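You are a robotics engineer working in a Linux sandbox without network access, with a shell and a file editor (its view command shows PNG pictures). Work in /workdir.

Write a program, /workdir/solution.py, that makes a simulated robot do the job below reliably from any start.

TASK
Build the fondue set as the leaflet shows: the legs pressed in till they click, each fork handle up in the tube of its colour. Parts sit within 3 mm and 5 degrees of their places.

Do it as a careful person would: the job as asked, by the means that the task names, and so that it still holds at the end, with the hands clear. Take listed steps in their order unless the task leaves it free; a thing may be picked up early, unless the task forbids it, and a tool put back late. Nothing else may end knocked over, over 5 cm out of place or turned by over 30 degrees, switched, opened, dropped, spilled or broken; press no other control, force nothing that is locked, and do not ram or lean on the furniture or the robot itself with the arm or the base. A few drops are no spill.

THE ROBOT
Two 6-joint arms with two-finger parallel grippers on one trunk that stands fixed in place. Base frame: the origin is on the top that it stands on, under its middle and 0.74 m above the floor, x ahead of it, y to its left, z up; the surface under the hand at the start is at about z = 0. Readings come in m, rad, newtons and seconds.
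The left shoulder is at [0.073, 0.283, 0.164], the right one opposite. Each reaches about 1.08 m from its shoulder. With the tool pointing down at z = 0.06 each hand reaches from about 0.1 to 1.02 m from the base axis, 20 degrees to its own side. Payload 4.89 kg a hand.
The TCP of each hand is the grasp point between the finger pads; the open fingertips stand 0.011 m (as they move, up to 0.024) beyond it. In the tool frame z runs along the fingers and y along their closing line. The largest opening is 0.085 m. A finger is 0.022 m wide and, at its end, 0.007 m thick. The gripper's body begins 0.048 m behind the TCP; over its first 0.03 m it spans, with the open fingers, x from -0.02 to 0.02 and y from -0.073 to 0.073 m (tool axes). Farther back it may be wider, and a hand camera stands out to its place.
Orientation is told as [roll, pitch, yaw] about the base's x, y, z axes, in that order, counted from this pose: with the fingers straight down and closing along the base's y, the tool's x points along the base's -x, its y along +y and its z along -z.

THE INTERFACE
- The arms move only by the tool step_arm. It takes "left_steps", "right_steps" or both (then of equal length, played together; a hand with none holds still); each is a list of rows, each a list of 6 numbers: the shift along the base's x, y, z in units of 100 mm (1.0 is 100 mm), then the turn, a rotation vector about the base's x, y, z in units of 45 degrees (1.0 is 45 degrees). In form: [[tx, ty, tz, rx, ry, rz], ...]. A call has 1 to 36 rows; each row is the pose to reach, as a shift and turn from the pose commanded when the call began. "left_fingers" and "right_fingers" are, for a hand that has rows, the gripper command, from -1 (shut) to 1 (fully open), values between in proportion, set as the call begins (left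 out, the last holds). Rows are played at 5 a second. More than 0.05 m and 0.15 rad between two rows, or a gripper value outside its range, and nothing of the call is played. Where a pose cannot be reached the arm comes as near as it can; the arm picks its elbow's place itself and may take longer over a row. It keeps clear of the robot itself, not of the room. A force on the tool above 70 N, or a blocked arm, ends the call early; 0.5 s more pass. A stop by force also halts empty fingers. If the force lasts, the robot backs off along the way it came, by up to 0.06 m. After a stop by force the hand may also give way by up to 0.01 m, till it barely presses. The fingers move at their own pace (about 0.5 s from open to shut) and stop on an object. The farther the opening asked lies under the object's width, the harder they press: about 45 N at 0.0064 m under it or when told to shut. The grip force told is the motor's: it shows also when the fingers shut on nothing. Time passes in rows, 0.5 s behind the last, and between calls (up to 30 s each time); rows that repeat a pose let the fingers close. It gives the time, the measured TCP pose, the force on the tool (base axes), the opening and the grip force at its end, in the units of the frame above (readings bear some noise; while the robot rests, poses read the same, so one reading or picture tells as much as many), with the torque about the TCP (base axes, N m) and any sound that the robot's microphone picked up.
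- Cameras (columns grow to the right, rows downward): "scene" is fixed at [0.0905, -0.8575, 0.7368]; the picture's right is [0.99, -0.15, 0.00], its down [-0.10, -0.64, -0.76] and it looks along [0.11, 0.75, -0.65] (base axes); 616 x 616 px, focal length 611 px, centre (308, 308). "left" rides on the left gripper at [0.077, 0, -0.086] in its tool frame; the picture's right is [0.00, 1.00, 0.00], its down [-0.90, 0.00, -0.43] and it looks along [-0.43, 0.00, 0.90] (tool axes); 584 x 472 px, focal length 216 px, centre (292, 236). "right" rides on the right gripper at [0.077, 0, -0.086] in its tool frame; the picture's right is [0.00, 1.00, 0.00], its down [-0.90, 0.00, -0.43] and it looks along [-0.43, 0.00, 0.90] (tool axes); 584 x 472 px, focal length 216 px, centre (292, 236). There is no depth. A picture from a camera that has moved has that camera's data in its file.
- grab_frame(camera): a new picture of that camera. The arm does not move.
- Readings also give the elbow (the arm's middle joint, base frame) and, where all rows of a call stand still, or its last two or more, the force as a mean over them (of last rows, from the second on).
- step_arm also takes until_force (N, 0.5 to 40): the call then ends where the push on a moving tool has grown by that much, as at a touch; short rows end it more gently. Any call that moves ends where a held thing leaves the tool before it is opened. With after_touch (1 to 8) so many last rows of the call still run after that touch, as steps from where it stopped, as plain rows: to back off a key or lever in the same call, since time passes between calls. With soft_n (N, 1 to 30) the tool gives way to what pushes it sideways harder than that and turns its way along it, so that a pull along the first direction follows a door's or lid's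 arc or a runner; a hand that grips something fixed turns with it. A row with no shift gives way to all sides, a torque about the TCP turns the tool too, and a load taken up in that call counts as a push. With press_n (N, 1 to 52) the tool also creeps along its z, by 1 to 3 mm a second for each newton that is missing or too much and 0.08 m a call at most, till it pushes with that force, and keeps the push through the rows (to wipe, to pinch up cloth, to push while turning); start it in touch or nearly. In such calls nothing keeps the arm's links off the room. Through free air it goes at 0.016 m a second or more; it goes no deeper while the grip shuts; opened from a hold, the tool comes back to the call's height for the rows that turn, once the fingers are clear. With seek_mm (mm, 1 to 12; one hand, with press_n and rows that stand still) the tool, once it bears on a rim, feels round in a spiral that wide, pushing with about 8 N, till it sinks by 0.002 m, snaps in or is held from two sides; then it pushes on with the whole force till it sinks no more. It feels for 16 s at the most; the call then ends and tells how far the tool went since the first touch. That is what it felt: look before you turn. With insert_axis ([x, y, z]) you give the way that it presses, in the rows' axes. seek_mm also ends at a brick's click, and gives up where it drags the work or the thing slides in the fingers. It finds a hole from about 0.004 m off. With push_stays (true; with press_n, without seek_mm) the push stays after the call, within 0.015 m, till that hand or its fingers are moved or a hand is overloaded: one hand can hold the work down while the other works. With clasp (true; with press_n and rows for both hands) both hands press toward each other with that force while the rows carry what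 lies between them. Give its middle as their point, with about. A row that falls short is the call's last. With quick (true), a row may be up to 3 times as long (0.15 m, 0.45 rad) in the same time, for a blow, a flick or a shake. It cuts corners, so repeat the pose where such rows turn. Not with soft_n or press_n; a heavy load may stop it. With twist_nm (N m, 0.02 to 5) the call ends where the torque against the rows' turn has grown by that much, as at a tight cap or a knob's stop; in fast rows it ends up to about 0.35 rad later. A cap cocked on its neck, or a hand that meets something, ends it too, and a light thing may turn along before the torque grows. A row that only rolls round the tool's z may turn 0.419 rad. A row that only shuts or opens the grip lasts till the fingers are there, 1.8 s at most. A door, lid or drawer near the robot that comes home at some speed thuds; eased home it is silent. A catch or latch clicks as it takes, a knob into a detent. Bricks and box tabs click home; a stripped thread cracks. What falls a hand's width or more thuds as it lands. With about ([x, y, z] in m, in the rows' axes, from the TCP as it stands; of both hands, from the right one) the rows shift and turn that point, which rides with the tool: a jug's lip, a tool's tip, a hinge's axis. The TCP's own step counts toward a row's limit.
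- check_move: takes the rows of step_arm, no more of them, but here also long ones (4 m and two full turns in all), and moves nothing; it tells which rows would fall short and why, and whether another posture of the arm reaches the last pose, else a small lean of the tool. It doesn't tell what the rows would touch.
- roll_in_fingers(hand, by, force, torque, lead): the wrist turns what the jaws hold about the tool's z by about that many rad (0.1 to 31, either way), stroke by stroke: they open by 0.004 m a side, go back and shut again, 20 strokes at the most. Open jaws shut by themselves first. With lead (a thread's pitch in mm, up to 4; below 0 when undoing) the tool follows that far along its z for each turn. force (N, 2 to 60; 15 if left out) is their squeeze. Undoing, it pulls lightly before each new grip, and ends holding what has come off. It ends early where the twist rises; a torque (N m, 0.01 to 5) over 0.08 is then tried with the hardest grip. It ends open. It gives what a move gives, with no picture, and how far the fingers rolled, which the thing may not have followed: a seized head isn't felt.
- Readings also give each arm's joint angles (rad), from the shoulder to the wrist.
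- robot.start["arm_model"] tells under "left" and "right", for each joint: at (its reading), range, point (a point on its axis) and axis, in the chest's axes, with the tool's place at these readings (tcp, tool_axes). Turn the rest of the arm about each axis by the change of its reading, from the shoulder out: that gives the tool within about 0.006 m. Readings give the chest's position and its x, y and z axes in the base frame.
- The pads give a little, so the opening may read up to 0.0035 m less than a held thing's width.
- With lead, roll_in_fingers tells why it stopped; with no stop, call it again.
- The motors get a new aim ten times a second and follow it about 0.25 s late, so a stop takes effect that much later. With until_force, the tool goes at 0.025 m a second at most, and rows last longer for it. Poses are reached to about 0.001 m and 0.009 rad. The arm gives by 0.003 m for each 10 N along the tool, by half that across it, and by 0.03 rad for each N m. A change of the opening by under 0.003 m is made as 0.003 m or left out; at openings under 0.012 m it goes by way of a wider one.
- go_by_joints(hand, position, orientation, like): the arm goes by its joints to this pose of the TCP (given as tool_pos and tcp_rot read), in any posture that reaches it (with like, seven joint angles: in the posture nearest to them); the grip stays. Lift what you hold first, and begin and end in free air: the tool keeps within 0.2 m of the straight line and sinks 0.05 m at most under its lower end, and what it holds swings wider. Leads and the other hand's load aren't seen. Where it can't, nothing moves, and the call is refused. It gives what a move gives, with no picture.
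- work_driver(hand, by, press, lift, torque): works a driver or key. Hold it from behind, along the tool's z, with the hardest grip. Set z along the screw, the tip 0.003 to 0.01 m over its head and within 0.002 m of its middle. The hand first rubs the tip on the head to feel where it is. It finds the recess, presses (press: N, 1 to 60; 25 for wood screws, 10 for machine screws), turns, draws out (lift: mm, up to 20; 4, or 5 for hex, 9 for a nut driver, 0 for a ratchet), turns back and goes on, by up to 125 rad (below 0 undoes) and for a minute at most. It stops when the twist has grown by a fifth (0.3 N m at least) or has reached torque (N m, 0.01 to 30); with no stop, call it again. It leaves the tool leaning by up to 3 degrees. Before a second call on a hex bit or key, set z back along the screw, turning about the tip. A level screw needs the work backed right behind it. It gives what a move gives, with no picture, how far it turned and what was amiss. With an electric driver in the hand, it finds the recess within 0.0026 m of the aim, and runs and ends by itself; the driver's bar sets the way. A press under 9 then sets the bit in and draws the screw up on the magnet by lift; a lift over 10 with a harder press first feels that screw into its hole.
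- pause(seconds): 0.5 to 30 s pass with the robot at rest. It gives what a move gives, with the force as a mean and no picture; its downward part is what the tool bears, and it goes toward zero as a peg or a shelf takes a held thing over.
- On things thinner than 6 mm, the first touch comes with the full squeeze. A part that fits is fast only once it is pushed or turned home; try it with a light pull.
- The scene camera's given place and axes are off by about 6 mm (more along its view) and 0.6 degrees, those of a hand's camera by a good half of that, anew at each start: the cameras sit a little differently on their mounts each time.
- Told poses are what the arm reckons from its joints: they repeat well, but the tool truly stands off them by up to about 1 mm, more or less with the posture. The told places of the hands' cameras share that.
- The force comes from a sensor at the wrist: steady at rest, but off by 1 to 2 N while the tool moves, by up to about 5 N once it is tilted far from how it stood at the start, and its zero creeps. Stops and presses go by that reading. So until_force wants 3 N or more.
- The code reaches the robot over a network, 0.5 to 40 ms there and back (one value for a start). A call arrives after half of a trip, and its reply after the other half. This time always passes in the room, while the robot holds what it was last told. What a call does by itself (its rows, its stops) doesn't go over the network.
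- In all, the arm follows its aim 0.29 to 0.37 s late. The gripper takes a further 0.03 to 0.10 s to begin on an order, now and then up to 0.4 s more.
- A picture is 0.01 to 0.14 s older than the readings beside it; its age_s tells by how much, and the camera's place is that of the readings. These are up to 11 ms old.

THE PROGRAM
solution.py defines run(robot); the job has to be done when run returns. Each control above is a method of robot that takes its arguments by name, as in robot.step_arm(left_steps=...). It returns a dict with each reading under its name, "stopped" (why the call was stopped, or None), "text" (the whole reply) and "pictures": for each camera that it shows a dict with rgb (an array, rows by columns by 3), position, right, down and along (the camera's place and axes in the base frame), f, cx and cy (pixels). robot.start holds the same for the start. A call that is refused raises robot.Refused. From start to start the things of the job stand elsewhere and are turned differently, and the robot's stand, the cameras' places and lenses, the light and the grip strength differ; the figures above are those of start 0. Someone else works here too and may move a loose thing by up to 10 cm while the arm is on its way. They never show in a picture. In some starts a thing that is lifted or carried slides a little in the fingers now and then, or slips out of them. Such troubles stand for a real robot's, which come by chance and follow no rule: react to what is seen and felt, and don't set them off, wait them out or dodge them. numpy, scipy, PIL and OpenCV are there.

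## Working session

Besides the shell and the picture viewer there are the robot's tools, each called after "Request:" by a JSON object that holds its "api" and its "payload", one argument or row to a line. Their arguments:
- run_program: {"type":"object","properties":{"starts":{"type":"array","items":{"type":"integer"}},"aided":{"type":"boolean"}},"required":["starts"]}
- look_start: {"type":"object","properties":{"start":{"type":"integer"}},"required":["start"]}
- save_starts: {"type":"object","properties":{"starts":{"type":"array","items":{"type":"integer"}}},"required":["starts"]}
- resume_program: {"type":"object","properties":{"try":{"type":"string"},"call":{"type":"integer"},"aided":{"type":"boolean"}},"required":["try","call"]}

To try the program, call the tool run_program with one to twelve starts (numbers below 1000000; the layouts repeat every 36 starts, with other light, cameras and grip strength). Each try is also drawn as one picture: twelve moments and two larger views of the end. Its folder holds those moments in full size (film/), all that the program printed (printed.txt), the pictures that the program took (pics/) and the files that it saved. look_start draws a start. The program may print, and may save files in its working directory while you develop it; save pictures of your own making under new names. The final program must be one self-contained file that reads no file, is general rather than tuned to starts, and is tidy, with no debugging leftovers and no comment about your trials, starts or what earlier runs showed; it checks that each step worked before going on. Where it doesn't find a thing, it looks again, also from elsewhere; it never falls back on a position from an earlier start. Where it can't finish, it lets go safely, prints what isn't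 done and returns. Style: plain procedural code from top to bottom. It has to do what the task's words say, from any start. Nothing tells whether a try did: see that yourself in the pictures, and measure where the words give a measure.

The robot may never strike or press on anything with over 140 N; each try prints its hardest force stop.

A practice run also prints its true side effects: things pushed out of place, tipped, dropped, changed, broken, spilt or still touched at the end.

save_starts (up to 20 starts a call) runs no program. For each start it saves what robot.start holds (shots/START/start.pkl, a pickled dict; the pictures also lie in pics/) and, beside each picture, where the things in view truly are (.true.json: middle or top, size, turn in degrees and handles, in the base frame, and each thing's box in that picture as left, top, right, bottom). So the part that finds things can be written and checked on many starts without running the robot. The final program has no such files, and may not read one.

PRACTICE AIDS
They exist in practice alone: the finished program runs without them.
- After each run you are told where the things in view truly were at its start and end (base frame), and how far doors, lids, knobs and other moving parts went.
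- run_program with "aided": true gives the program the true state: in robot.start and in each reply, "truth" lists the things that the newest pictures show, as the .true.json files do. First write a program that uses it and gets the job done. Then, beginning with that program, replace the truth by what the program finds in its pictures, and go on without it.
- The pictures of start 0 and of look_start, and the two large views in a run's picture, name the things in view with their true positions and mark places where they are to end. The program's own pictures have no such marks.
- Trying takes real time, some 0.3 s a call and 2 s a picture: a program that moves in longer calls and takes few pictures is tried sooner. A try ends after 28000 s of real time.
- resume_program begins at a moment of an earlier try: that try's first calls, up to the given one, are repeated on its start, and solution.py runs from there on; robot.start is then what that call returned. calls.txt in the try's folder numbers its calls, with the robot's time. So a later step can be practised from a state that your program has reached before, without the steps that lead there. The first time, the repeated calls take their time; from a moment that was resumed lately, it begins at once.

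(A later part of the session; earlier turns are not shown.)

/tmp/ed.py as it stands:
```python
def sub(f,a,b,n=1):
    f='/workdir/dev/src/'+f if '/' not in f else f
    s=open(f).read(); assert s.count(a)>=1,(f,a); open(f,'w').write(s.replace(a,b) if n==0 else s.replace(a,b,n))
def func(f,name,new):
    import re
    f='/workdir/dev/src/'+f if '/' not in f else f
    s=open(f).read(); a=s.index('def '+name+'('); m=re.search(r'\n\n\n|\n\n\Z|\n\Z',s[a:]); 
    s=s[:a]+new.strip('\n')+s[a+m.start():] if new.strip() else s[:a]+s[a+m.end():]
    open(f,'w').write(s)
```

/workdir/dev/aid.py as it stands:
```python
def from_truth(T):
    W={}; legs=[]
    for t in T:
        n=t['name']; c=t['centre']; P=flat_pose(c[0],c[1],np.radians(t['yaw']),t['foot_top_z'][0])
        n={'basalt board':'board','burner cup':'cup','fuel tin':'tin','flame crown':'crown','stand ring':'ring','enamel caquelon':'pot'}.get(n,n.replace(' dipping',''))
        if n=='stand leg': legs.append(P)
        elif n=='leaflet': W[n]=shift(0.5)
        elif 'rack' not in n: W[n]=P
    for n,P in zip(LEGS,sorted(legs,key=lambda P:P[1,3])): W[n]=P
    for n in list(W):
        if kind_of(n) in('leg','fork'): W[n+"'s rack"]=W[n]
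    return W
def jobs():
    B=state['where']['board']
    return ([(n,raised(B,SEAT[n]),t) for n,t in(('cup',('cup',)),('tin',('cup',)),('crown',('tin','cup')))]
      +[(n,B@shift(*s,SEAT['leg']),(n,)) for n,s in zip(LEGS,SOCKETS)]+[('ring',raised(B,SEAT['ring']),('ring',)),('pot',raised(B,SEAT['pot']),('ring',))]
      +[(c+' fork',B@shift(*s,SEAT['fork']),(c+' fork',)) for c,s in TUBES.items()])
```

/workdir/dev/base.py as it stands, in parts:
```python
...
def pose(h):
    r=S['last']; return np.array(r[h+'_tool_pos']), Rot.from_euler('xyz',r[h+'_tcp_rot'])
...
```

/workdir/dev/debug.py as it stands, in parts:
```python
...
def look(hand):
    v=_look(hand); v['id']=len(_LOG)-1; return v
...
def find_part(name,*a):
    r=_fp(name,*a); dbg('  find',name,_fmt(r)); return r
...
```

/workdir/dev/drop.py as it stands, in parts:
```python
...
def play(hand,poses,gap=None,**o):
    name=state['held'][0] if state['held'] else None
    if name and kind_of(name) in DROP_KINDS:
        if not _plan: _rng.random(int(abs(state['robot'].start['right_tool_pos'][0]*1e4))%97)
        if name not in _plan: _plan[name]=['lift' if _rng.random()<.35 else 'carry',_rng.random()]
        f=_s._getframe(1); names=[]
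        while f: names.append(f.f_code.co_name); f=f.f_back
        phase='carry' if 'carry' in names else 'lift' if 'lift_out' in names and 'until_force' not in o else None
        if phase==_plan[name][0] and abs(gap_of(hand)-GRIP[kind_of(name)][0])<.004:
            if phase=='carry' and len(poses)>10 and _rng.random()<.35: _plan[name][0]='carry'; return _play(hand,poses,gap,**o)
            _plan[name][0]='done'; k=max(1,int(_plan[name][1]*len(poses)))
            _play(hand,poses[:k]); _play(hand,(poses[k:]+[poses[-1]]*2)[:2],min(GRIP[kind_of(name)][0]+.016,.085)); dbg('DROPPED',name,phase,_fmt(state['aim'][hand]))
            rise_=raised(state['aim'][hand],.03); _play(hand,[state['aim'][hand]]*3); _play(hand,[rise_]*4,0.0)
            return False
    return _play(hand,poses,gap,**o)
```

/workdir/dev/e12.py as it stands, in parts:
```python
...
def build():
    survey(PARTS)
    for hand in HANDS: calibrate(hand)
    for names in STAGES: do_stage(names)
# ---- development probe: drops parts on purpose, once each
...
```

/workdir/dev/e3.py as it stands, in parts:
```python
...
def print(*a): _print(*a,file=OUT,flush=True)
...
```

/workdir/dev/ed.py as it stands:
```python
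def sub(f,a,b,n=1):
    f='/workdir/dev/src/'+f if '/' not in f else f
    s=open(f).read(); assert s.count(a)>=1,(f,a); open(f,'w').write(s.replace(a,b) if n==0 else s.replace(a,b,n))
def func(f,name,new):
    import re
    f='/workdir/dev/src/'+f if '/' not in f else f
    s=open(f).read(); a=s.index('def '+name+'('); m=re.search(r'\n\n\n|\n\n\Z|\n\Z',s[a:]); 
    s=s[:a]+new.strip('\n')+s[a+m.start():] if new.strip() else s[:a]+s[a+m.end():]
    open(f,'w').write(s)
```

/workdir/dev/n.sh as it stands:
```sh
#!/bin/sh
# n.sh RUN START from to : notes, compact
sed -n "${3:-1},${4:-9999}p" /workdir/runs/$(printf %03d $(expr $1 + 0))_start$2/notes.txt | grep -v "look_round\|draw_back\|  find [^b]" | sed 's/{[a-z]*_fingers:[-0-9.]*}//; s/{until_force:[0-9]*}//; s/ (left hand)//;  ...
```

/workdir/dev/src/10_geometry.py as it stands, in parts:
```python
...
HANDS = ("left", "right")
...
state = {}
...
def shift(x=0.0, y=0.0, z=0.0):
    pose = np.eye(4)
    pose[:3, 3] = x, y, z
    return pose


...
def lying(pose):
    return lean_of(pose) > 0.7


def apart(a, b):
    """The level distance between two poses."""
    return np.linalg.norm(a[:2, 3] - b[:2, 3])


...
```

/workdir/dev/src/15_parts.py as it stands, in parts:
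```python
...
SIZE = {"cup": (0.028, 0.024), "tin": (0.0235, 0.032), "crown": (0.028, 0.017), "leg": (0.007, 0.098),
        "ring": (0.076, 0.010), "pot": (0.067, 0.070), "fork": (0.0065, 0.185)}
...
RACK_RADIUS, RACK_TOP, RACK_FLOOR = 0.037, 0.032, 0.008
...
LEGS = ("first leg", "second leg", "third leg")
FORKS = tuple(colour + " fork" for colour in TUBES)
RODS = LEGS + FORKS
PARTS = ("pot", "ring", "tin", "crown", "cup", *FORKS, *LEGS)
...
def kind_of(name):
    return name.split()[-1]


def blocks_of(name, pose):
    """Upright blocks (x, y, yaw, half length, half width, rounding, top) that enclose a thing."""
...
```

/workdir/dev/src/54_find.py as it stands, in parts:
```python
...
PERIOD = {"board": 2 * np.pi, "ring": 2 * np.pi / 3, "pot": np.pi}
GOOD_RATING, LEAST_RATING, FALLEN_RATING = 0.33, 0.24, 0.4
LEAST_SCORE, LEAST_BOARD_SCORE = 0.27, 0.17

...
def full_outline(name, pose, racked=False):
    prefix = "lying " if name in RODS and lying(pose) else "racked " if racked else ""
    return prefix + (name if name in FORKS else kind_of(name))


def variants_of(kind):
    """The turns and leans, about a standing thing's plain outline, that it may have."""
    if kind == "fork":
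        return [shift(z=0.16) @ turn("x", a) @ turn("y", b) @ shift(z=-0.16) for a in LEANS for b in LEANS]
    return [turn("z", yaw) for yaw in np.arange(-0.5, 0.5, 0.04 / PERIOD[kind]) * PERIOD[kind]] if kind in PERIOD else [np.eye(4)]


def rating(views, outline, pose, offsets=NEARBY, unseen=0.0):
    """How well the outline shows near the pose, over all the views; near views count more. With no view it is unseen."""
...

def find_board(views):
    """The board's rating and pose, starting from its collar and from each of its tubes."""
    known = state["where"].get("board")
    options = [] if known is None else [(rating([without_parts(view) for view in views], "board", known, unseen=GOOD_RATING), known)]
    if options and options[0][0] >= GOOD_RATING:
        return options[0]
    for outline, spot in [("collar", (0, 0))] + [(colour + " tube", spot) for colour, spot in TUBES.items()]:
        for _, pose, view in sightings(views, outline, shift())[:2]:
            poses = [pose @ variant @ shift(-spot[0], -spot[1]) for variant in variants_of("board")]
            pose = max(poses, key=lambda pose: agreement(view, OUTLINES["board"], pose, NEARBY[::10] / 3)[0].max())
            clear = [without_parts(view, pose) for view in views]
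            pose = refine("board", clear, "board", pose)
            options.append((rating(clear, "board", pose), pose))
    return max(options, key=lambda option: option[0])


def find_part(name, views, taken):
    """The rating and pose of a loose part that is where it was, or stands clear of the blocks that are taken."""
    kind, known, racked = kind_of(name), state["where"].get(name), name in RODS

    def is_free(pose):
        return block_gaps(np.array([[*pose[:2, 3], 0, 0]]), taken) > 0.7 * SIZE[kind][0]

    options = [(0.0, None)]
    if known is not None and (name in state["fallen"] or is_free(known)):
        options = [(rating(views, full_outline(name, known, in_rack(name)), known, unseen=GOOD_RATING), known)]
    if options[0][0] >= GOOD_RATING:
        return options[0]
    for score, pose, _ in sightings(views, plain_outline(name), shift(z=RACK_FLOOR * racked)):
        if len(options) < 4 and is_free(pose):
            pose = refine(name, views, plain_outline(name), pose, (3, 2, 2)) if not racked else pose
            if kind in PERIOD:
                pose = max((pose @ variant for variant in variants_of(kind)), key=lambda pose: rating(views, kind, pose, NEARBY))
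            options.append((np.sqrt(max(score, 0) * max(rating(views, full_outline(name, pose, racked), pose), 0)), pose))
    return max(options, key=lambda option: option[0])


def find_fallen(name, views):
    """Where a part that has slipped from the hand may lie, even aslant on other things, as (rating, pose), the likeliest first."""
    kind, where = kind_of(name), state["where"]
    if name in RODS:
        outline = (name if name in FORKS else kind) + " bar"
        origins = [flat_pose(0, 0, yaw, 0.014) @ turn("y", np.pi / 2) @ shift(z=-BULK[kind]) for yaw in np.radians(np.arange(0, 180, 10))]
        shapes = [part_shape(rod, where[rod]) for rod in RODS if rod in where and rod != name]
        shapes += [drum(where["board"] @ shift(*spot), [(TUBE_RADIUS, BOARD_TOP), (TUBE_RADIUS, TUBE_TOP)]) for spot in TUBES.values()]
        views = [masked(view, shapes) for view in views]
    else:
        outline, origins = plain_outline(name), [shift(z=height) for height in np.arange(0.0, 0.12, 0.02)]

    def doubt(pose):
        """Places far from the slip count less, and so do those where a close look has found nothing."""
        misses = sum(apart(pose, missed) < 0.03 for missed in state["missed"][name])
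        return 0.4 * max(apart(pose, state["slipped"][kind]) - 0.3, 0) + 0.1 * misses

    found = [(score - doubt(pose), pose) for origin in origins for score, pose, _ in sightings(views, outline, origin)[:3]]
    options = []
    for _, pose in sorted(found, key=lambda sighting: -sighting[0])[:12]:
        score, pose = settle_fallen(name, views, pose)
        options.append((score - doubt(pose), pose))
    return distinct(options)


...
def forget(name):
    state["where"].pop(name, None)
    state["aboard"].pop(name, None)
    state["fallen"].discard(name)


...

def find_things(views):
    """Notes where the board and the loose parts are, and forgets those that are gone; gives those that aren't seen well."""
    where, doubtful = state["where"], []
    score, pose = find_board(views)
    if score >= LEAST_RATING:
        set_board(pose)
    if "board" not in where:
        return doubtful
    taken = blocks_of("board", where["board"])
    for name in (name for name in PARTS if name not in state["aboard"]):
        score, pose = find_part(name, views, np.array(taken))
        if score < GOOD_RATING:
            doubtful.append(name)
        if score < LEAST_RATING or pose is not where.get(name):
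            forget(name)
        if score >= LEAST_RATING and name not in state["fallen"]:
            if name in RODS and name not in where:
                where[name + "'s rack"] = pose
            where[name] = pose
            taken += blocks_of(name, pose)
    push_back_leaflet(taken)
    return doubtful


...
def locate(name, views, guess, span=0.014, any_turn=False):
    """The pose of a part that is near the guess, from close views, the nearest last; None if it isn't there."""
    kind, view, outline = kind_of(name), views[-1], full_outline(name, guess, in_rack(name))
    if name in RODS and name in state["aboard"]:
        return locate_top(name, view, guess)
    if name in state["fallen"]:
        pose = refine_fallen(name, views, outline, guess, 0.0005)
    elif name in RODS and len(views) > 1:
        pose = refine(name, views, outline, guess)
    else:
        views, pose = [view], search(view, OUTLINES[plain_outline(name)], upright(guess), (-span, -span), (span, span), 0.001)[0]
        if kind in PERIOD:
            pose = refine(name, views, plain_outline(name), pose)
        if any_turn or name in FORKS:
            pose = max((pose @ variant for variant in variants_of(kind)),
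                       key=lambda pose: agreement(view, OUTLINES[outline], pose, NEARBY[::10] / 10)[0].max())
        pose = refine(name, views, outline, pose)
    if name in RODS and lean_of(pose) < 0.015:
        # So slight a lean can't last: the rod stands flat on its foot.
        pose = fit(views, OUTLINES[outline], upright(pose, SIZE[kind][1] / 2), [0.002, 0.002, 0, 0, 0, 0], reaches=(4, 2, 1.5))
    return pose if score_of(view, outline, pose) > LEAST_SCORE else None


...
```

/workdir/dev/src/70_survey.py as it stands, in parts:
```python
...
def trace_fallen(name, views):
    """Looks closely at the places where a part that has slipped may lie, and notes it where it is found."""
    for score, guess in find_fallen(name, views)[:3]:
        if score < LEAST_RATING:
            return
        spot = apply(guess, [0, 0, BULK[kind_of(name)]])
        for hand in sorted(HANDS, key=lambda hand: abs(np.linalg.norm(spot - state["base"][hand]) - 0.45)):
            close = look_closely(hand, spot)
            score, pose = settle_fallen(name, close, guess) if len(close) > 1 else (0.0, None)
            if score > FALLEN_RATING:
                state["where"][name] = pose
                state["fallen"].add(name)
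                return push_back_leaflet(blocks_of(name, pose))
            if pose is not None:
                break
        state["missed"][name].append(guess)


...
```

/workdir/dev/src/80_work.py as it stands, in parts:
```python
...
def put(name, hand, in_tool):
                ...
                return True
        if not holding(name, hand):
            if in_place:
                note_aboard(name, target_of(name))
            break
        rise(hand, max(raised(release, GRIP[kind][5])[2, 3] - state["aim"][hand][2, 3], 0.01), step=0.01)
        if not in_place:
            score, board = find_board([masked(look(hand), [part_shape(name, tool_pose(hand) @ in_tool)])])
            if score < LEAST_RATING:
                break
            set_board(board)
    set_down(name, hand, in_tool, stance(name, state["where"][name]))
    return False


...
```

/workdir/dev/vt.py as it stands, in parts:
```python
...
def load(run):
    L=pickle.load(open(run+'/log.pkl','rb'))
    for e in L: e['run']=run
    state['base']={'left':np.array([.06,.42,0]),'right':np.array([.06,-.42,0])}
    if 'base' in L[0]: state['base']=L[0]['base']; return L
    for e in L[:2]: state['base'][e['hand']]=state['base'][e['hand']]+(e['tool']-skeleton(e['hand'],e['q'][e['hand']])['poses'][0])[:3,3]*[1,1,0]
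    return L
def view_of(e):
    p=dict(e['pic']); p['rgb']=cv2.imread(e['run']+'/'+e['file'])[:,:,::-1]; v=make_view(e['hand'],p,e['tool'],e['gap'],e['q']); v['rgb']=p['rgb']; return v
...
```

Request:
{"api": "run_program", "payload": {
  "starts": [42],
  "aided": true
}}

```text
start 42: the program ran to its end; ended at 1010 s after 488 calls; force stops 0; side effects: none; picture: runs/018_start42/film.png
truly, at the start (base frame, m): basalt board middle [0.236, 0.027, 0.036], turned 101.0 degrees; burner cup middle [0.452, -0.064, 0.012], turned -113.0 degrees; fuel tin middle [0.363, -0.389, 0.016], turned 174.0 degrees; flame crown middle [0.253, -0.4, 0.009], turned -9.0 degrees; stand ring middle [0.437, 0.276, 0.005], turned -165.0 degrees; enamel caquelon middle [0.394, -0.234, 0.035], turned -180.0 degrees; green dipping fork middle [0.327, 0.478, 0.101], turned -106.0 degrees; blue dipping fork middle [0.38, 0.462, 0.101], turned -106.0 degrees; yellow dipping fork middle [0.433, 0.447, 0.101], turned -106.0 degrees; red dipping fork middle [0.486, 0.431, 0.101], turned -106.0 degrees; stand leg middle [0.214, 0.348, 0.057], turned 85.0 degrees; stand leg middle [0.209, 0.294, 0.057], turned 85.0 degrees; stand leg middle [0.204, 0.239, 0.057], turned 85.0 degrees; fork rack middle [0.406, 0.455, 0.016], turned -16.0 degrees; leaflet middle [0.656, 0.068, 0.133], turned -92.0 degrees; leg rack middle [0.209, 0.294, 0.016], turned -95.0 degrees
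truly, at the end (base frame, m): basalt board middle [0.236, 0.027, 0.036], turned 101.0 degrees; burner cup middle [0.452, -0.064, 0.012], turned -113.0 degrees; fuel tin middle [0.363, -0.389, 0.016], turned 174.0 degrees; flame crown middle [0.253, -0.4, 0.009], turned -9.0 degrees; stand ring middle [0.239, 0.029, 0.078], turned 113.0 degrees; enamel caquelon middle [0.47, -0.26, 0.035], turned -180.0 degrees; green dipping fork middle [0.327, 0.478, 0.101], turned -106.0 degrees; blue dipping fork middle [0.379, 0.463, 0.101], turned -106.0 degrees; yellow dipping fork middle [0.432, 0.447, 0.101], turned -106.0 degrees; red dipping fork middle [0.483, 0.434, 0.101], turned -104.0 degrees; leaflet middle [0.66, 0.068, 0.133], turned -91.0 degrees
Not done, these parts are not in place: third leg, ring, pot, red fork, green fork, blue fork, yellow fork
```

```bash
cd /workdir; python3 dev/s.py 18; grep -n "fallen\|inspected\|DROPPED\|stopover" runs/018_start42/notes.txt | cut -c1-220 | head -40
```

```text
42 n=488 t=1010.4 cpu 282.3 S@1 r|sec:r|fir:r DROPc@88 FAIL@75 S@95 r|thi:r err310.0,2.7@157 STOP@159 err311.2,2.4@160 FAIL@156|thi:l err313.1,3.7@169 STOP@171 none@172 FAIL@168 S@177 r|thi:l12 none@202 FAIL@201 S@205 r|thi:l24 err308.3,300.1@229 STOP@231 err305.9,297.9@232 FAIL@228 none@241 FAIL@240 S@244 r|thi:l12 none@268 FAIL@267 S@271 r|thi:l err307.9,263.8@295 none@298 FAIL@294 S@303 r|thi:r err-145.7,-638.3@328 none@331 FAIL@327 S@336 r S@358 r S@380 r|rin:l none@427 FAIL@403 none@433 none@435 FAIL@431 S@438 r nostop S@461 r nostop S@484 r nostop|pot:l none@512 FAIL@508 S@517 r STOP@553 STOP@558 STOP@563 FAIL@540 S@572 r STOP@609 STOP@615 STOP@620 FAIL@596 S@629 r FAIL@654 S@669 r nostop S@688 r nostop S@707 r nostop S@726 r S@744 r 
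    FINAL cup 234.4/0 tin 435.0/0 cro 427.3/0 rin 3.6/51 caq 370.3/0/y79 gre 585.2/0 blu 332.3/0 yel 437.7/0 red 520.4/2 parts are not in place: third leg, ring, pot, red fork, green fork, blue fork, yellow fork
88:DROPPED first leg carry <190.7 97.7 160.8 y-122.4 l179.9>
460:  choose_stopover [ring] -> [None None]  (2.5s)
483:  choose_stopover [ring] -> [None None]  (3.0s)
506:  choose_stopover [ring] -> [None None]  (3.2s)
687:  choose_stopover [pot] -> [None None]  (60.7s)
706:  choose_stopover [pot] -> [None None]  (67.5s)
725:  choose_stopover [pot] -> [None None]  (69.4s)
```

View /workdir/runs/018_start42/film.png

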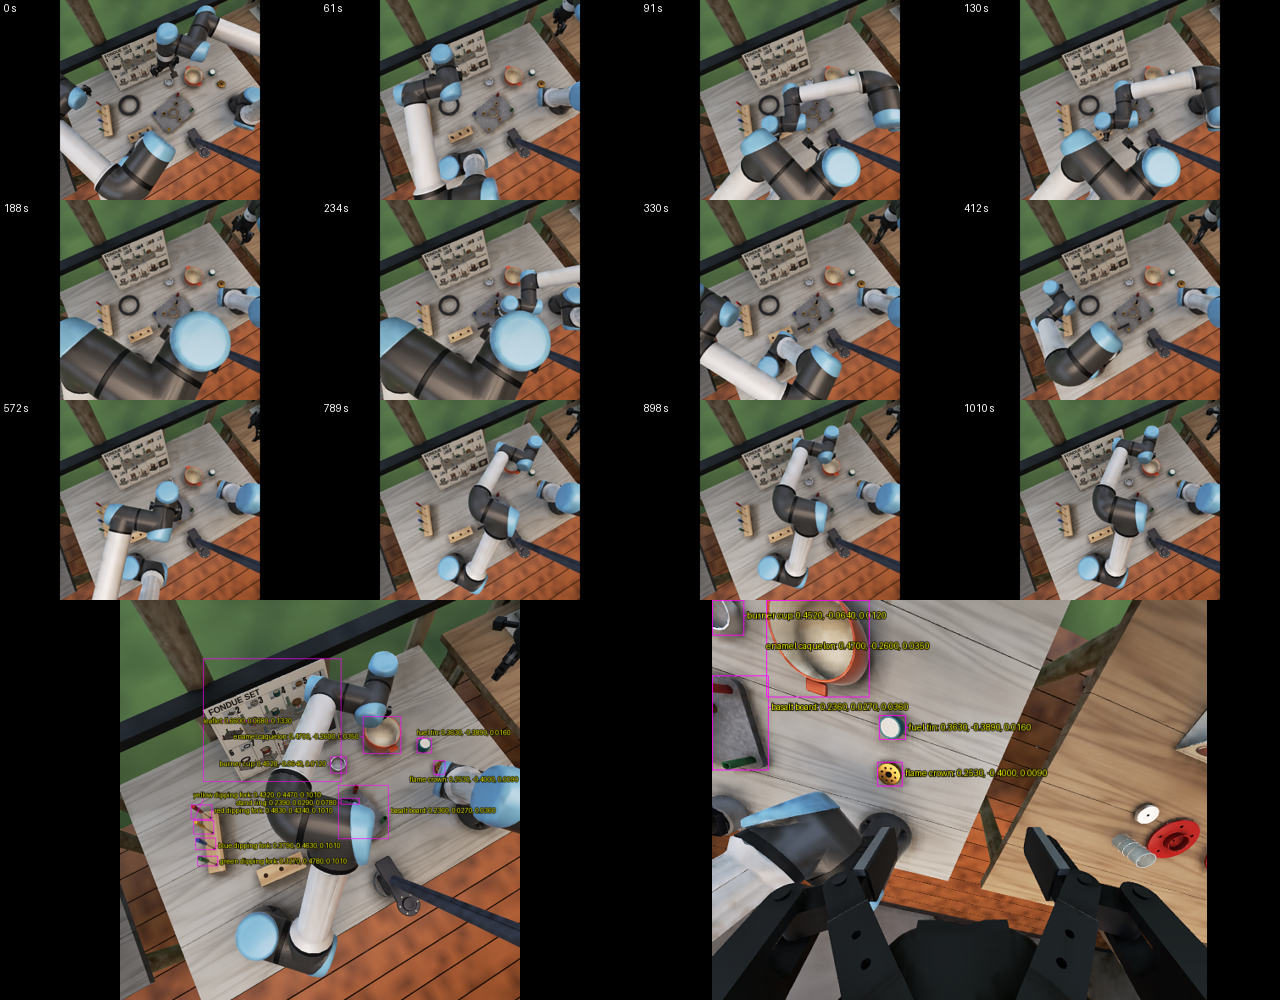

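```bash
cd /workdir; grep -n "find [a-z]* leg" runs/018_start42/notes.txt | cut -c1-120; W=150 sh dev/n.sh 18 42 154 174; grep -h "find [a-z]* leg" runs/01[07]*/notes.txt | awk '{print $4}' | tr -d '[' | sort -n | tr '\n' ' '; echo; grep -h "find [a-z]* fork" runs/01[07]*/notes.txt | awk '{print $4}' | tr -d '[' | sort -n | tr '\n' ' '; echo; grep -h "locate [a-z]* leg" runs/01[078]*/notes.txt | awk '{print $6}' | sort -n | tr '\n' ' '
```

```text
20:  find first leg [0.7184 <200.0 236.0 8.0 y0.0 l0.0>]
21:  find second leg [0.7002 <212.0 292.0 8.0 y0.0 l0.0>]
22:  find third leg [0.6996 <212.0 348.0 8.0 y0.0 l0.0>]
116:  find first leg [0.8261 <212.0 348.0 8.0 y0.0 l0.0>]
117:  find third leg [0.4243 <576.0 -16.0 8.0 y0.0 l0.0>]
196:  find third leg [0.521 <584.0 512.0 8.0 y0.0 l0.0>]
224:  find third leg [0.4303 <500.0 440.0 8.0 y0.0 l0.0>]
263:  find third leg [0.4187 <300.0 512.0 8.0 y0.0 l0.0>]
290:  find third leg [0.3948 <504.0 392.0 8.0 y0.0 l0.0>]
322:  find third leg [0.4405 <144.0 -672.0 8.0 y0.0 l0.0>]
355:  find third leg [0.3987 <132.0 -384.0 8.0 y0.0 l0.0>]
377:  find third leg [0.4367 <132.0 -384.0 8.0 y0.0 l0.0>]
399:  find third leg [0.4538 <132.0 -384.0 8.0 y0.0 l0.0>]
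457:  find third leg [0.423 <132.0 -384.0 8.0 y0.0 l0.0>]
480:  find third leg [0.4155 <132.0 -384.0 8.0 y0.0 l0.0>]
503:  find third leg [0.4031 <132.0 -384.0 8.0 y0.0 l0.0>]
536:  find third leg [0.42 <132.0 -384.0 8.0 y0.0 l0.0>]
591:  find third leg [0.4398 <132.0 -384.0 8.0 y0.0 l0.0>]
648:  find third leg [0.4546 <132.0 -384.0 8.0 y0.0 l0.0>]
684:  find third leg [0.4348 <132.0 -384.0 8.0 y0.0 l0.0>]
703:  find third leg [0.418 <132.0 -384.0 8.0 y0.0 l0.0>]
722:  find third leg [0.4359 <132.0 -384.0 8.0 y0.0 l0.0>]
741:  find third leg [0.3921 <132.0 -384.0 8.0 y0.0 l0.0>]
759:  find third leg [0.4644 <132.0 -384.0 8.0 y0.0 l0.0>]
<<< install  -> True  
#120 attempt:1527 r t=239.6 p=[0.5765 -0.0159 0.1601] F=[-0.1 -1.2 1.0] g=0.0852  
>>> install [third leg right <0.0 0.0 82.2 y-165.0 l180.0> None]
locate third leg v34 score 0.35 <589.0 -20.3 8.0 y-0.0 l0.0> ERR 310.0 2.7 -8.0
#122 grip:1337 r t=241.2 p=[0.5891 -0.0203 0.1503] F=[0.1 -0.9 -0.4] g=0.0345  
#123 grip:1338 r t=243.9 p=[0.5889 -0.0204 0.112] F=[0.2 -0.7 -0.5] g=0.0345  ['stopped in row 11: the force on the tool change']
locate third leg v35 score 0.29 <590.2 -20.6 8.0 y0.0 l0.0> ERR 311.2 2.4 -8.0
#125 let_go:1303 r t=245.5 p=[0.5889 -0.0204 0.1122] F=[0.3 -1.0 -0.5] g=0.0345  
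#126 rise:1299 r t=247.2 p=[0.5889 -0.0202 0.1826] F=[-0.7 -1.2 -0.1] g=0.0345  
grip [third leg right <0.0 0.0 82.2 y-165.0 l180.0> v34] -> None  
<<< install  -> False  
#127 attempt:1527 r t=251.9 p=[0.4389 -0.4844 0.3598] F=[-0.2 -1.3 -0.8] g=0.0345  
#128 attempt:1527 l t=255.1 p=[0.3937 0.087 0.5518] F=[0.4 0.3 0.6] g=0.0852  
#129 attempt:1527 l t=258.2 p=[0.5903 -0.0205 0.1601] F=[0.0 0.8 0.6] g=0.0852  
>>> install [third leg left <0.0 0.0 82.2 y180.0 l180.0> None]
locate third leg v36 score 0.37 <592.1 -19.3 8.0 y0.0 l0.0> ERR 313.1 3.7 -8.0
#131 grip:1337 l t=259.8 p=[0.5918 -0.0192 0.1503] F=[-0.1 0.4 0.6] g=0.0345  
#132 grip:1338 l t=262.9 p=[0.5921 -0.0198 0.1031] F=[-0.5 1.0 0.0] g=0.0345  ['stopped in row 13
locate third leg v37 None
#134 let_go:1303 l t=264.5 p=[0.5921 -0.0198 0.1033] F=[-0.2 0.7 0.1] g=0.0345  
#135 rise:1299 l t=266.1 p=[0.5921 -0.0198 0.1729] F=[0.1 0.2 0.0] g=0.0345  
0.6409 0.7509 0.7582 0.7583 0.7735 0.7845 0.7952 0.7984 0.7995 0.8009 0.8104 0.814 0.8147 0.8176 0.8196 0.8247 0.8267 0.8276 0.8292 0.8373 0.8376 0.8378 0.8414 0.8428 0.847 0.8555 0.8668 0.8693 
0.1273 0.135 0.1488 0.153 0.1538 0.1551 0.1641 0.1642 0.1642 0.1646 0.1646 0.1658 0.1658 0.1676 0.1692 0.1692 0.1701 0.1702 0.1709 0.1722 0.1737 0.1737 0.175 0.1752 0.1752 0.1775 0.1782 0.179 0.179 0.1806 0.1814 0.183 0.183 0.1834 0.1834 0.1851 0.1874 0.1876 0.1876 0.1881 0.1882 0.1885 0.1905 0.1907 0.1907 0.1907 0.1912 0.1914 0.192 0.192 0.1922 0.1924 0.1927 0.1927 0.1941 0.1945 0.1945 0.1947 0.1949 0.1955 0.1955 0.1961 0.1963 0.1965 0.1966 0.1968 0.1975 0.1977 0.1979 0.1983 0.1988 0.1995 0.2005 0.2011 0.2013 0.2013 0.203 0.203 0.204 0.2045 0.2055 0.2057 0.2088 0.2097 0.2101 0.2109 0.2119 0.2125 0.2125 0.2127 0.2127 0.2128 0.2128 0.2131 0.2138 0.2151 0.2171 0.2171 0.2174 0.2174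 0.2194 0.2194 0.2241 0.2298 0.2334 0.2347 0.2354 0.2357 0.2358 0.2382 0.2386 0.2399 0.2401 0.2407 0.2424 0.2446 0.2469 0.2571 0.2577 0.2582 0.2593 0.2596 0.2644 0.2671 0.2901 0.2936 0.3116 0.3208 0.3271 0.3298 0.3385 0.3682 0.3762 0.3794 0.3801 0.3813 0.3948 0.4055 0.4142 0.4167 0.4202 0.4202 0.4208 0.4263 0.4268 0.4268 0.4279 0.4279 0.4307 0.4348 0.4349 0.437 0.4379 0.4379 0.4461 0.4461 0.4468 0.4543 0.4592 0.467 0.4709 0.4721 0.4727 0.4748 0.4756 0.4783 0.4793 0.4793 0.4794 0.4795 0.4798 0.4813 0.4814 0.4817 0.4823 0.484 0.4852 0.4853 0.4856 0.4858 0.4862 0.4866 0.4866 0.4873 0.4882 0.4892 0.4899 0.4904 0.4981 0.5002 0.5011 0.5022 0.5026 0.5038 0.5087 0.5098 0.5151 0.5151 0.5158 0.5236 0.5236 0.5284 0.5323 0.5331 0.5346 0.5349 0.5358 0.5369 0.5395 0.5407 0.546 0.5552 0.5554 0.5694 0.5709 0.5737 0.5739 0.5758 0.5761 0.5771 0.5778 0.5814 0.5821 0.5841 0.585 0.5868 0.5869 0.5871 0.5909 0.5927 0.5927 0.5942 0.5943 0.5943 0.5952 0.5953 0.5962 0.5977 0.5979 0.598 0.5996 0.6011 0.6013 0.6017 0.6018 0.604 0.6046 0.6047 0.6049 0.6053 0.6064 0.6079 0.61 0.6116 0.6124 0.613 0.6165 0.6167 0.6169 0.6191 0.622 0.6265 0.6285 0.6298 0.632 0.6339 0.6381 0.6383 0.6401 0.642 0.6426 0.6468 0.6474 0.6502 0.6513 0.6526 0.6527 0.6528 0.6539 0.6541 0.6546 0.6548 0.6549 0.655 0.6551 0.6561 0.6586 0.6602 0.6603 0.6604 0.6611 0.6615 0.6617 0.6618 0.6626 0.6626 0.6632 0.6639 0.6648 0.6648 0.6655 0.6656 0.667 0.667 0.6676 0.6679 0.668 0.6682 0.6685 0.6695 0.6695 0.6698 0.6708 0.672 0.6721 0.6729 0.6731 0.6741 0.6749 0.6751 0.6754 0.6761 0.6762 0.6766 0.6767 0.6772 0.6774 0.6785 0.6798 0.68 0.68 0.6805 0.6806 0.6816 0.6819 0.682 0.6825 0.6829 0.6829 0.6829 0.6844 0.6862 0.6866 0.6869 0.687 0.6874 0.6879 0.688 0.6881 0.6886 0.6901 0.6908 0.6913 0.6917 0.6933 0.6934 0.6967 0.6971 0.6971 0.6972 0.6992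 0.7 0.7016 0.7027 0.703 0.7033 0.7039 0.7059 0.7065 0.7071 0.7077 0.7081 0.7086 0.7103 0.7122 0.7126 0.713 0.7156 0.7198 0.7236 0.7262 0.7268 0.73 0.7328 0.7348 0.7357 0.7378 0.741 0.7435 0.7439 0.7451 0.7451 0.7495 0.7528 0.7536 0.7551 0.7574 0.7714 0.7751 0.7757 0.7771 0.7776 0.7789 0.7809 0.7811 0.7829 0.7829 0.785 0.7862 0.7868 0.789 0.8004 0.8011 0.8013 0.8042 0.805 0.834 
      0.29 0.29 0.29 0.32 0.35 0.36 0.37 0.81 0.87 0.87 0.88 0.89 0.89 0.90 0.90 0.91 0.91 0.91 0.91 0.91 0.91 0.92 0.92 0.92 0.92 0.92 0.92 0.92 0.92 0.92 0.92 0.92 0.93 0.93 0.93 0.93 0.93 0.93 0.93 0.93 0.94 0.94 0.94 0.94 0.94 0.94 0.94 0.95 0.95 0.95 0.95 0.95 0.96 0.96 0.96 0.96 0.96 0.96 0.97 0.97 0.97 0.97 0.97 0.97 0.98 
```

```bash
cd /workdir; cat > dev/t_rate.py <<'E'
exec(open('/workdir/dev/vt.py').read())
import collections
TR=collections.defaultdict(list); FA=collections.defaultdict(list)
runs=sorted(glob.glob('/workdir/runs/008_*'))+sorted(glob.glob('/workdir/runs/017_*'))
for run in runs[int(sys.argv[1])::2]:
    L=load(run); W=from_truth(list({(t['name'],tuple(t['centre'])):t for e in L[:6] for t in e['truth']}.values()))
    state.update(mount={h:np.eye(4) for h in HANDS},where={},aboard={},fallen=set())
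    V=[view_of(e) for e in L[:6]]
    for n in ('pot','ring','tin','crown','cup',*FORKS,'first leg'):
        if n not in W: continue
        k=kind_of(n); mine=[m for m in W if m in PARTS and (m==n or k=='leg' and kind_of(m)=='leg')]
        other=[b for m in W if (m in PARTS or m=='board') and m not in mine and PARTS.index(n)>(PARTS.index(m) if m!='board' else -1) for b in blocks_of(m,W[m])]
        s,P=find_part(n,V,np.array(other)); TR[k].append(s if P is not None and min(apart(P,W[m]) for m in mine)<.025 else -s)
        s,P=find_part(n,V,np.array(other+[[*W[m][:2,3],0,0,0,SIZE[k][0]+.04,1] for m in mine])); FA[k].append(s)
pickle.dump((TR,FA),open('/tmp/rate%s.pkl'%sys.argv[1],'wb'))
E
export OPENBLAS_NUM_THREADS=1; python3 dev/t_rate.py 0 & python3 dev/t_rate.py 1; wait; python3 - <<'E'
import pickle,numpy as np,re,glob,collections
A=[pickle.load(open(f'/tmp/rate{i}.pkl','rb')) for i in (0,1)]
for k in A[0][0]:
    t=np.sort(A[0][0][k]+A[1][0][k]); f=np.sort(A[0][1][k]+A[1][1][k]); print(k,'true',np.round(t[:5],2),np.median(t).round(2),'false',np.median(f).round(2),np.round(f[-5:],2))
S=collections.defaultdict(list)
for f in glob.glob('/workdir/runs/01[07]*/notes.txt'):
    for l in open(f):
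        m=re.match(r'  locate (?:\w+ )?(\w+) v\d+ score (\S+)',l)
        if m: S[m[1]].append(float(m[2]))
for k,v in S.items(): print(k,len(v),np.sort(v)[:8],np.median(v))
E
```

```text
pot true [0.42 0.51 0.53 0.59 0.6 ] 0.61 false 0.09 [0.09 0.09 0.09 0.1  0.1 ]
ring true [0.78 0.8  0.82 0.82 0.82] 0.83 false 0.29 [0.32 0.32 0.32 0.33 0.33]
tin true [0.29 0.44 0.5  0.5  0.51] 0.55 false 0.01 [0.02 0.02 0.02 0.04 0.04]
crown true [0.31 0.45 0.47 0.61 0.62] 0.67 false 0.17 [0.18 0.18 0.18 0.19 0.19]
cup true [0.5  0.56 0.56 0.57 0.57] 0.59 false 0.33 [0.35 0.35 0.35 0.36 0.42]
fork true [0.56 0.59 0.61 0.62 0.62] 0.7 false 0.21 [0.27 0.27 0.27 0.28 0.3 ]
leg true [0.75 0.76 0.77 0.79 0.81] 0.82 false 0.42 [0.49 0.51 0.52 0.57 0.58]
cup 32 [0.47 0.49 0.55 0.59 0.6  0.6  0.64 0.65] 0.72
tin 32 [0.56 0.56 0.64 0.65 0.66 0.68 0.7  0.71] 0.75
crown 32 [0.52 0.52 0.56 0.56 0.57 0.58 0.61 0.62] 0.725
leg 52 [0.87 0.87 0.88 0.89 0.89 0.9  0.9  0.91] 0.93
ring 34 [0.73 0.74 0.75 0.76 0.76 0.76 0.77 0.77] 0.82
pot 44 [0.34 0.37 0.39 0.39 0.44 0.46 0.49 0.49] 0.695
fork 241 [0.18 0.18 0.18 0.19 0.2  0.24 0.24 0.25] 0.68
```

```bash
cd /workdir; cat > /tmp/a.py <<'E'
exec(open('/workdir/dev/ed.py').read())
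sub('54_find.py','''GOOD_RATING, LEAST_RATING, FALLEN_RATING = 0.33, 0.24, 0.4
LEAST_SCORE, LEAST_BOARD_SCORE = 0.27, 0.17''','''# How well an outline has to show, from afar and from close by; plain shapes are easily mistaken.
LEAST_RATING = {"board": 0.24, "cup": 0.42, "tin": 0.18, "crown": 0.24, "leg": 0.6, "ring": 0.45, "pot": 0.2, "fork": 0.36}
LEAST_SCORE = {"board": 0.17, "cup": 0.33, "tin": 0.27, "crown": 0.27, "leg": 0.45, "ring": 0.4, "pot": 0.24, "fork": 0.27}
GOOD_RATING = {kind: least + 0.08 for kind, least in LEAST_RATING.items()}''')
f='/workdir/dev/src/54_find.py'; s=open(f).read()
import re
def within(s,name,a,b):
    i=s.index('def '+name+'('); j=s.index('\n\n\n',i); assert a in s[i:j],(name,a); return s[:i]+s[i:j].replace(a,b)+s[j:]
s=within(s,'find_board','GOOD_RATING','GOOD_RATING["board"]')
s=within(s,'find_part','GOOD_RATING','GOOD_RATING[kind]')
s=within(s,'find_things','''    if score >= LEAST_RATING:
        set_board''','''    if score >= LEAST_RATING["board"]:
        set_board''')
s=within(s,'find_things','score < GOOD_RATING:','score < GOOD_RATING[kind_of(name)]:')
s=within(s,'find_things','''        if score < LEAST_RATING or pose is not where.get(name):
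            forget(name)
        if score >= LEAST_RATING and''','''        found = score >= LEAST_RATING[kind_of(name)]
        if not found or pose is not where.get(name):
            forget(name)
        if found and''')
s=within(s,'locate','LEAST_SCORE','LEAST_SCORE[kind]')
s=within(s,'locate_top','LEAST_SCORE','LEAST_SCORE[kind_of(name)]')
s=s.replace('LEAST_BOARD_SCORE','LEAST_SCORE["board"]')
s=within(s,'find_part','''            options.append((np.sqrt(max(score, 0) * max(rating(views, full_outline(name, pose, racked), pose), 0)), pose))''',
'''            score = np.sqrt(max(score, 0) * max(rating(views, full_outline(name, pose, racked), pose), 0))
            options.append((score - doubt(name, pose), pose))''')
s=within(s,'find_fallen','''
    def doubt(pose):
        """Places far from the slip count less, and so do those where a close look has found nothing."""
        misses = sum(apart(pose, missed) < 0.03 for missed in state["missed"][name])
        return 0.4 * max(apart(pose, state["slipped"][kind]) - 0.3, 0) + 0.1 * misses

''','''
    def discount(pose):
        return doubt(name, pose) + 0.4 * max(apart(pose, state["slipped"][kind]) - 0.3, 0)

''')
s=within(s,'find_fallen','- doubt(pose)','- discount(pose)')
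s=s.replace('''def find_part(''','''def doubt(name, pose):
    """What is taken off a rating at a place where a close look has found nothing."""
    return 0.1 * sum(apart(pose, missed) < 0.03 for missed in state["missed"][name])


def find_part(''')
open(f,'w').write(s)
sub('70_survey.py','if score < LEAST_RATING:','if score < 0.6 * least:')
sub('70_survey.py','''    for score, guess in find_fallen''','''    least = max(LEAST_RATING[kind_of(name)], 0.35)
    for score, guess in find_fallen''')
sub('70_survey.py','score > FALLEN_RATING','score > least')
sub('80_work.py','score < LEAST_RATING','score < LEAST_RATING["board"]')
sub('60_grasp.py','[:60]:','[:30]:')
E
python3 /tmp/a.py; grep -n "_RATING\b[^\[]\|_SCORE\b[^\[]" dev/src/*; sed -i 's/    for names in STAGES: do_stage(names)/    all(do_stage(names) for names in STAGES)/' dev/e12.py; sh dev/build.sh dev/e12.py
```

```text
dev/src/54_find.py:9:LEAST_RATING = {"board": 0.24, "cup": 0.42, "tin": 0.18, "crown": 0.24, "leg": 0.6, "ring": 0.45, "pot": 0.2, "fork": 0.36}
dev/src/54_find.py:10:LEAST_SCORE = {"board": 0.17, "cup": 0.33, "tin": 0.27, "crown": 0.27, "leg": 0.45, "ring": 0.4, "pot": 0.24, "fork": 0.27}
dev/src/54_find.py:11:GOOD_RATING = {kind: least + 0.08 for kind, least in LEAST_RATING.items()}
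1714 solution.py
```

Request:
{"api": "run_program", "payload": {
  "starts": [42],
  "aided": true
}}

```text
start 42: the program ran to its end; ended at 971 s after 497 calls; force stops 0; side effects: none; picture: runs/019_start42/film.png
truly, at the start (base frame, m): basalt board middle [0.236, 0.027, 0.036], turned 101.0 degrees; burner cup middle [0.452, -0.064, 0.012], turned -113.0 degrees; fuel tin middle [0.363, -0.389, 0.016], turned 174.0 degrees; flame crown middle [0.253, -0.4, 0.009], turned -9.0 degrees; stand ring middle [0.437, 0.276, 0.005], turned -165.0 degrees; enamel caquelon middle [0.394, -0.234, 0.035], turned -180.0 degrees; green dipping fork middle [0.327, 0.478, 0.101], turned -106.0 degrees; blue dipping fork middle [0.38, 0.462, 0.101], turned -106.0 degrees; yellow dipping fork middle [0.433, 0.447, 0.101], turned -106.0 degrees; red dipping fork middle [0.486, 0.431, 0.101], turned -106.0 degrees; stand leg middle [0.214, 0.348, 0.057], turned 85.0 degrees; stand leg middle [0.209, 0.294, 0.057], turned 85.0 degrees; stand leg middle [0.204, 0.239, 0.057], turned 85.0 degrees; fork rack middle [0.406, 0.455, 0.016], turned -16.0 degrees; leaflet middle [0.656, 0.068, 0.133], turned -92.0 degrees; leg rack middle [0.209, 0.294, 0.016], turned -95.0 degrees
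truly, at the end (base frame, m): basalt board middle [0.236, 0.027, 0.036], turned 101.0 degrees; burner cup middle [0.452, -0.064, 0.012], turned -113.0 degrees; fuel tin middle [0.363, -0.389, 0.016], turned 174.0 degrees; flame crown middle [0.253, -0.4, 0.009], turned -9.0 degrees; stand ring middle [0.437, 0.276, 0.005], turned -165.0 degrees; enamel caquelon middle [0.394, -0.234, 0.035], turned -180.0 degrees; green dipping fork middle [0.327, 0.478, 0.101], turned -106.0 degrees; blue dipping fork middle [0.38, 0.462, 0.101], turned -106.0 degrees; yellow dipping fork middle [0.433, 0.447, 0.101], turned -106.0 degrees; red dipping fork middle [0.486, 0.431, 0.101], turned -106.0 degrees; stand leg middle [0.171, 0.014, 0.065], turned -9.0 degrees; stand leg middle [0.279, -0.023, 0.065], turned 66.0 degrees; stand leg middle [0.197, 0.164, 0.049], turned 93.0 degrees; leg rack middle [0.209, 0.294, 0.016], turned -95.0 degrees
Not done, these parts are not in place: third leg, ring, pot, red fork, green fork, blue fork, yellow fork
```

```bash
cd /workdir; python3 dev/s.py 19; grep -n "fallen\|inspected\|DROPPED\|stopover" runs/019_start42/notes.txt | cut -c1-240 | head -40
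```

```text
42 n=497 t=971.1 cpu 46.93 S@1 r|sec:r|fir:r DROPc@88 FAIL@75 S@95 r|thi:r err-3.3,-6.1@158 err-3.2,-6.3@161 FAIL@157|thi:l err-7.5,2.0@176 err-7.4,2.1@179 FAIL@175|thi:r err3.2,-2.1@194 err3.1,-2.0@197 FAIL@193|thi:l err1.3,3.1@212 none@215 FAIL@211 S@220 r|thi:r err-4.3,1.3@246 err-4.5,1.3@249 FAIL@245|thi:l err-3.8,-3.4@264 err-5.2,-6.3@267 FAIL@263 err4.1,-1.4@281 err6.5,-2.6@284 FAIL@280|thi:r err3.7,2.2@301 none@304 FAIL@300 S@309 r|thi:l err-1.8,3.1@336 none@339 FAIL@335 S@344 r|thi:r err1.7,-3.9@370 err2.4,-7.3@373 FAIL@369 err-4.7,-1.8@386 err-7.3,-2.7@389 FAIL@385 err-1.3,3.8@402 none@405 FAIL@401 S@410 r|thi:l err2.5,-7.2@437 err2.6,-7.2@440 FAIL@436 err-5.2,-2.7@453 err-7.5,-3.7@456 FAIL@452 err3.1,-0.1@470 err3.3,-0.1@473 FAIL@469|thi:r err4.4,0.1@488 err4.5,0.2@491 FAIL@487|thi:l err1.8,6.7@506 none@509 FAIL@505 S@514 r|thi:r err-0.4,-7.6@542 err0.1,-7.8@545 FAIL@541|thi:l err-7.6,-0.1@560 err-7.4,0.5@563 FAIL@559|thi:r err-0.5,4.3@578 none@581 FAIL@577 S@586 r|thi:l err0.8,-7.3@613 err0.8,-7.5@616 FAIL@612 
    FINAL cup 234.4/0 tin 435.0/0 cro 427.3/0 rin 320.0/0 caq 305.1/0/y79 gre 585.2/0 blu 331.6/0 yel 438.3/0 red 518.4/0 parts are not in place: third leg, ring, pot, red fork, green fork, blue fork, yellow fork
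88:DROPPED first leg carry <190.3 97.5 159.9 y-122.1 l179.7>
```

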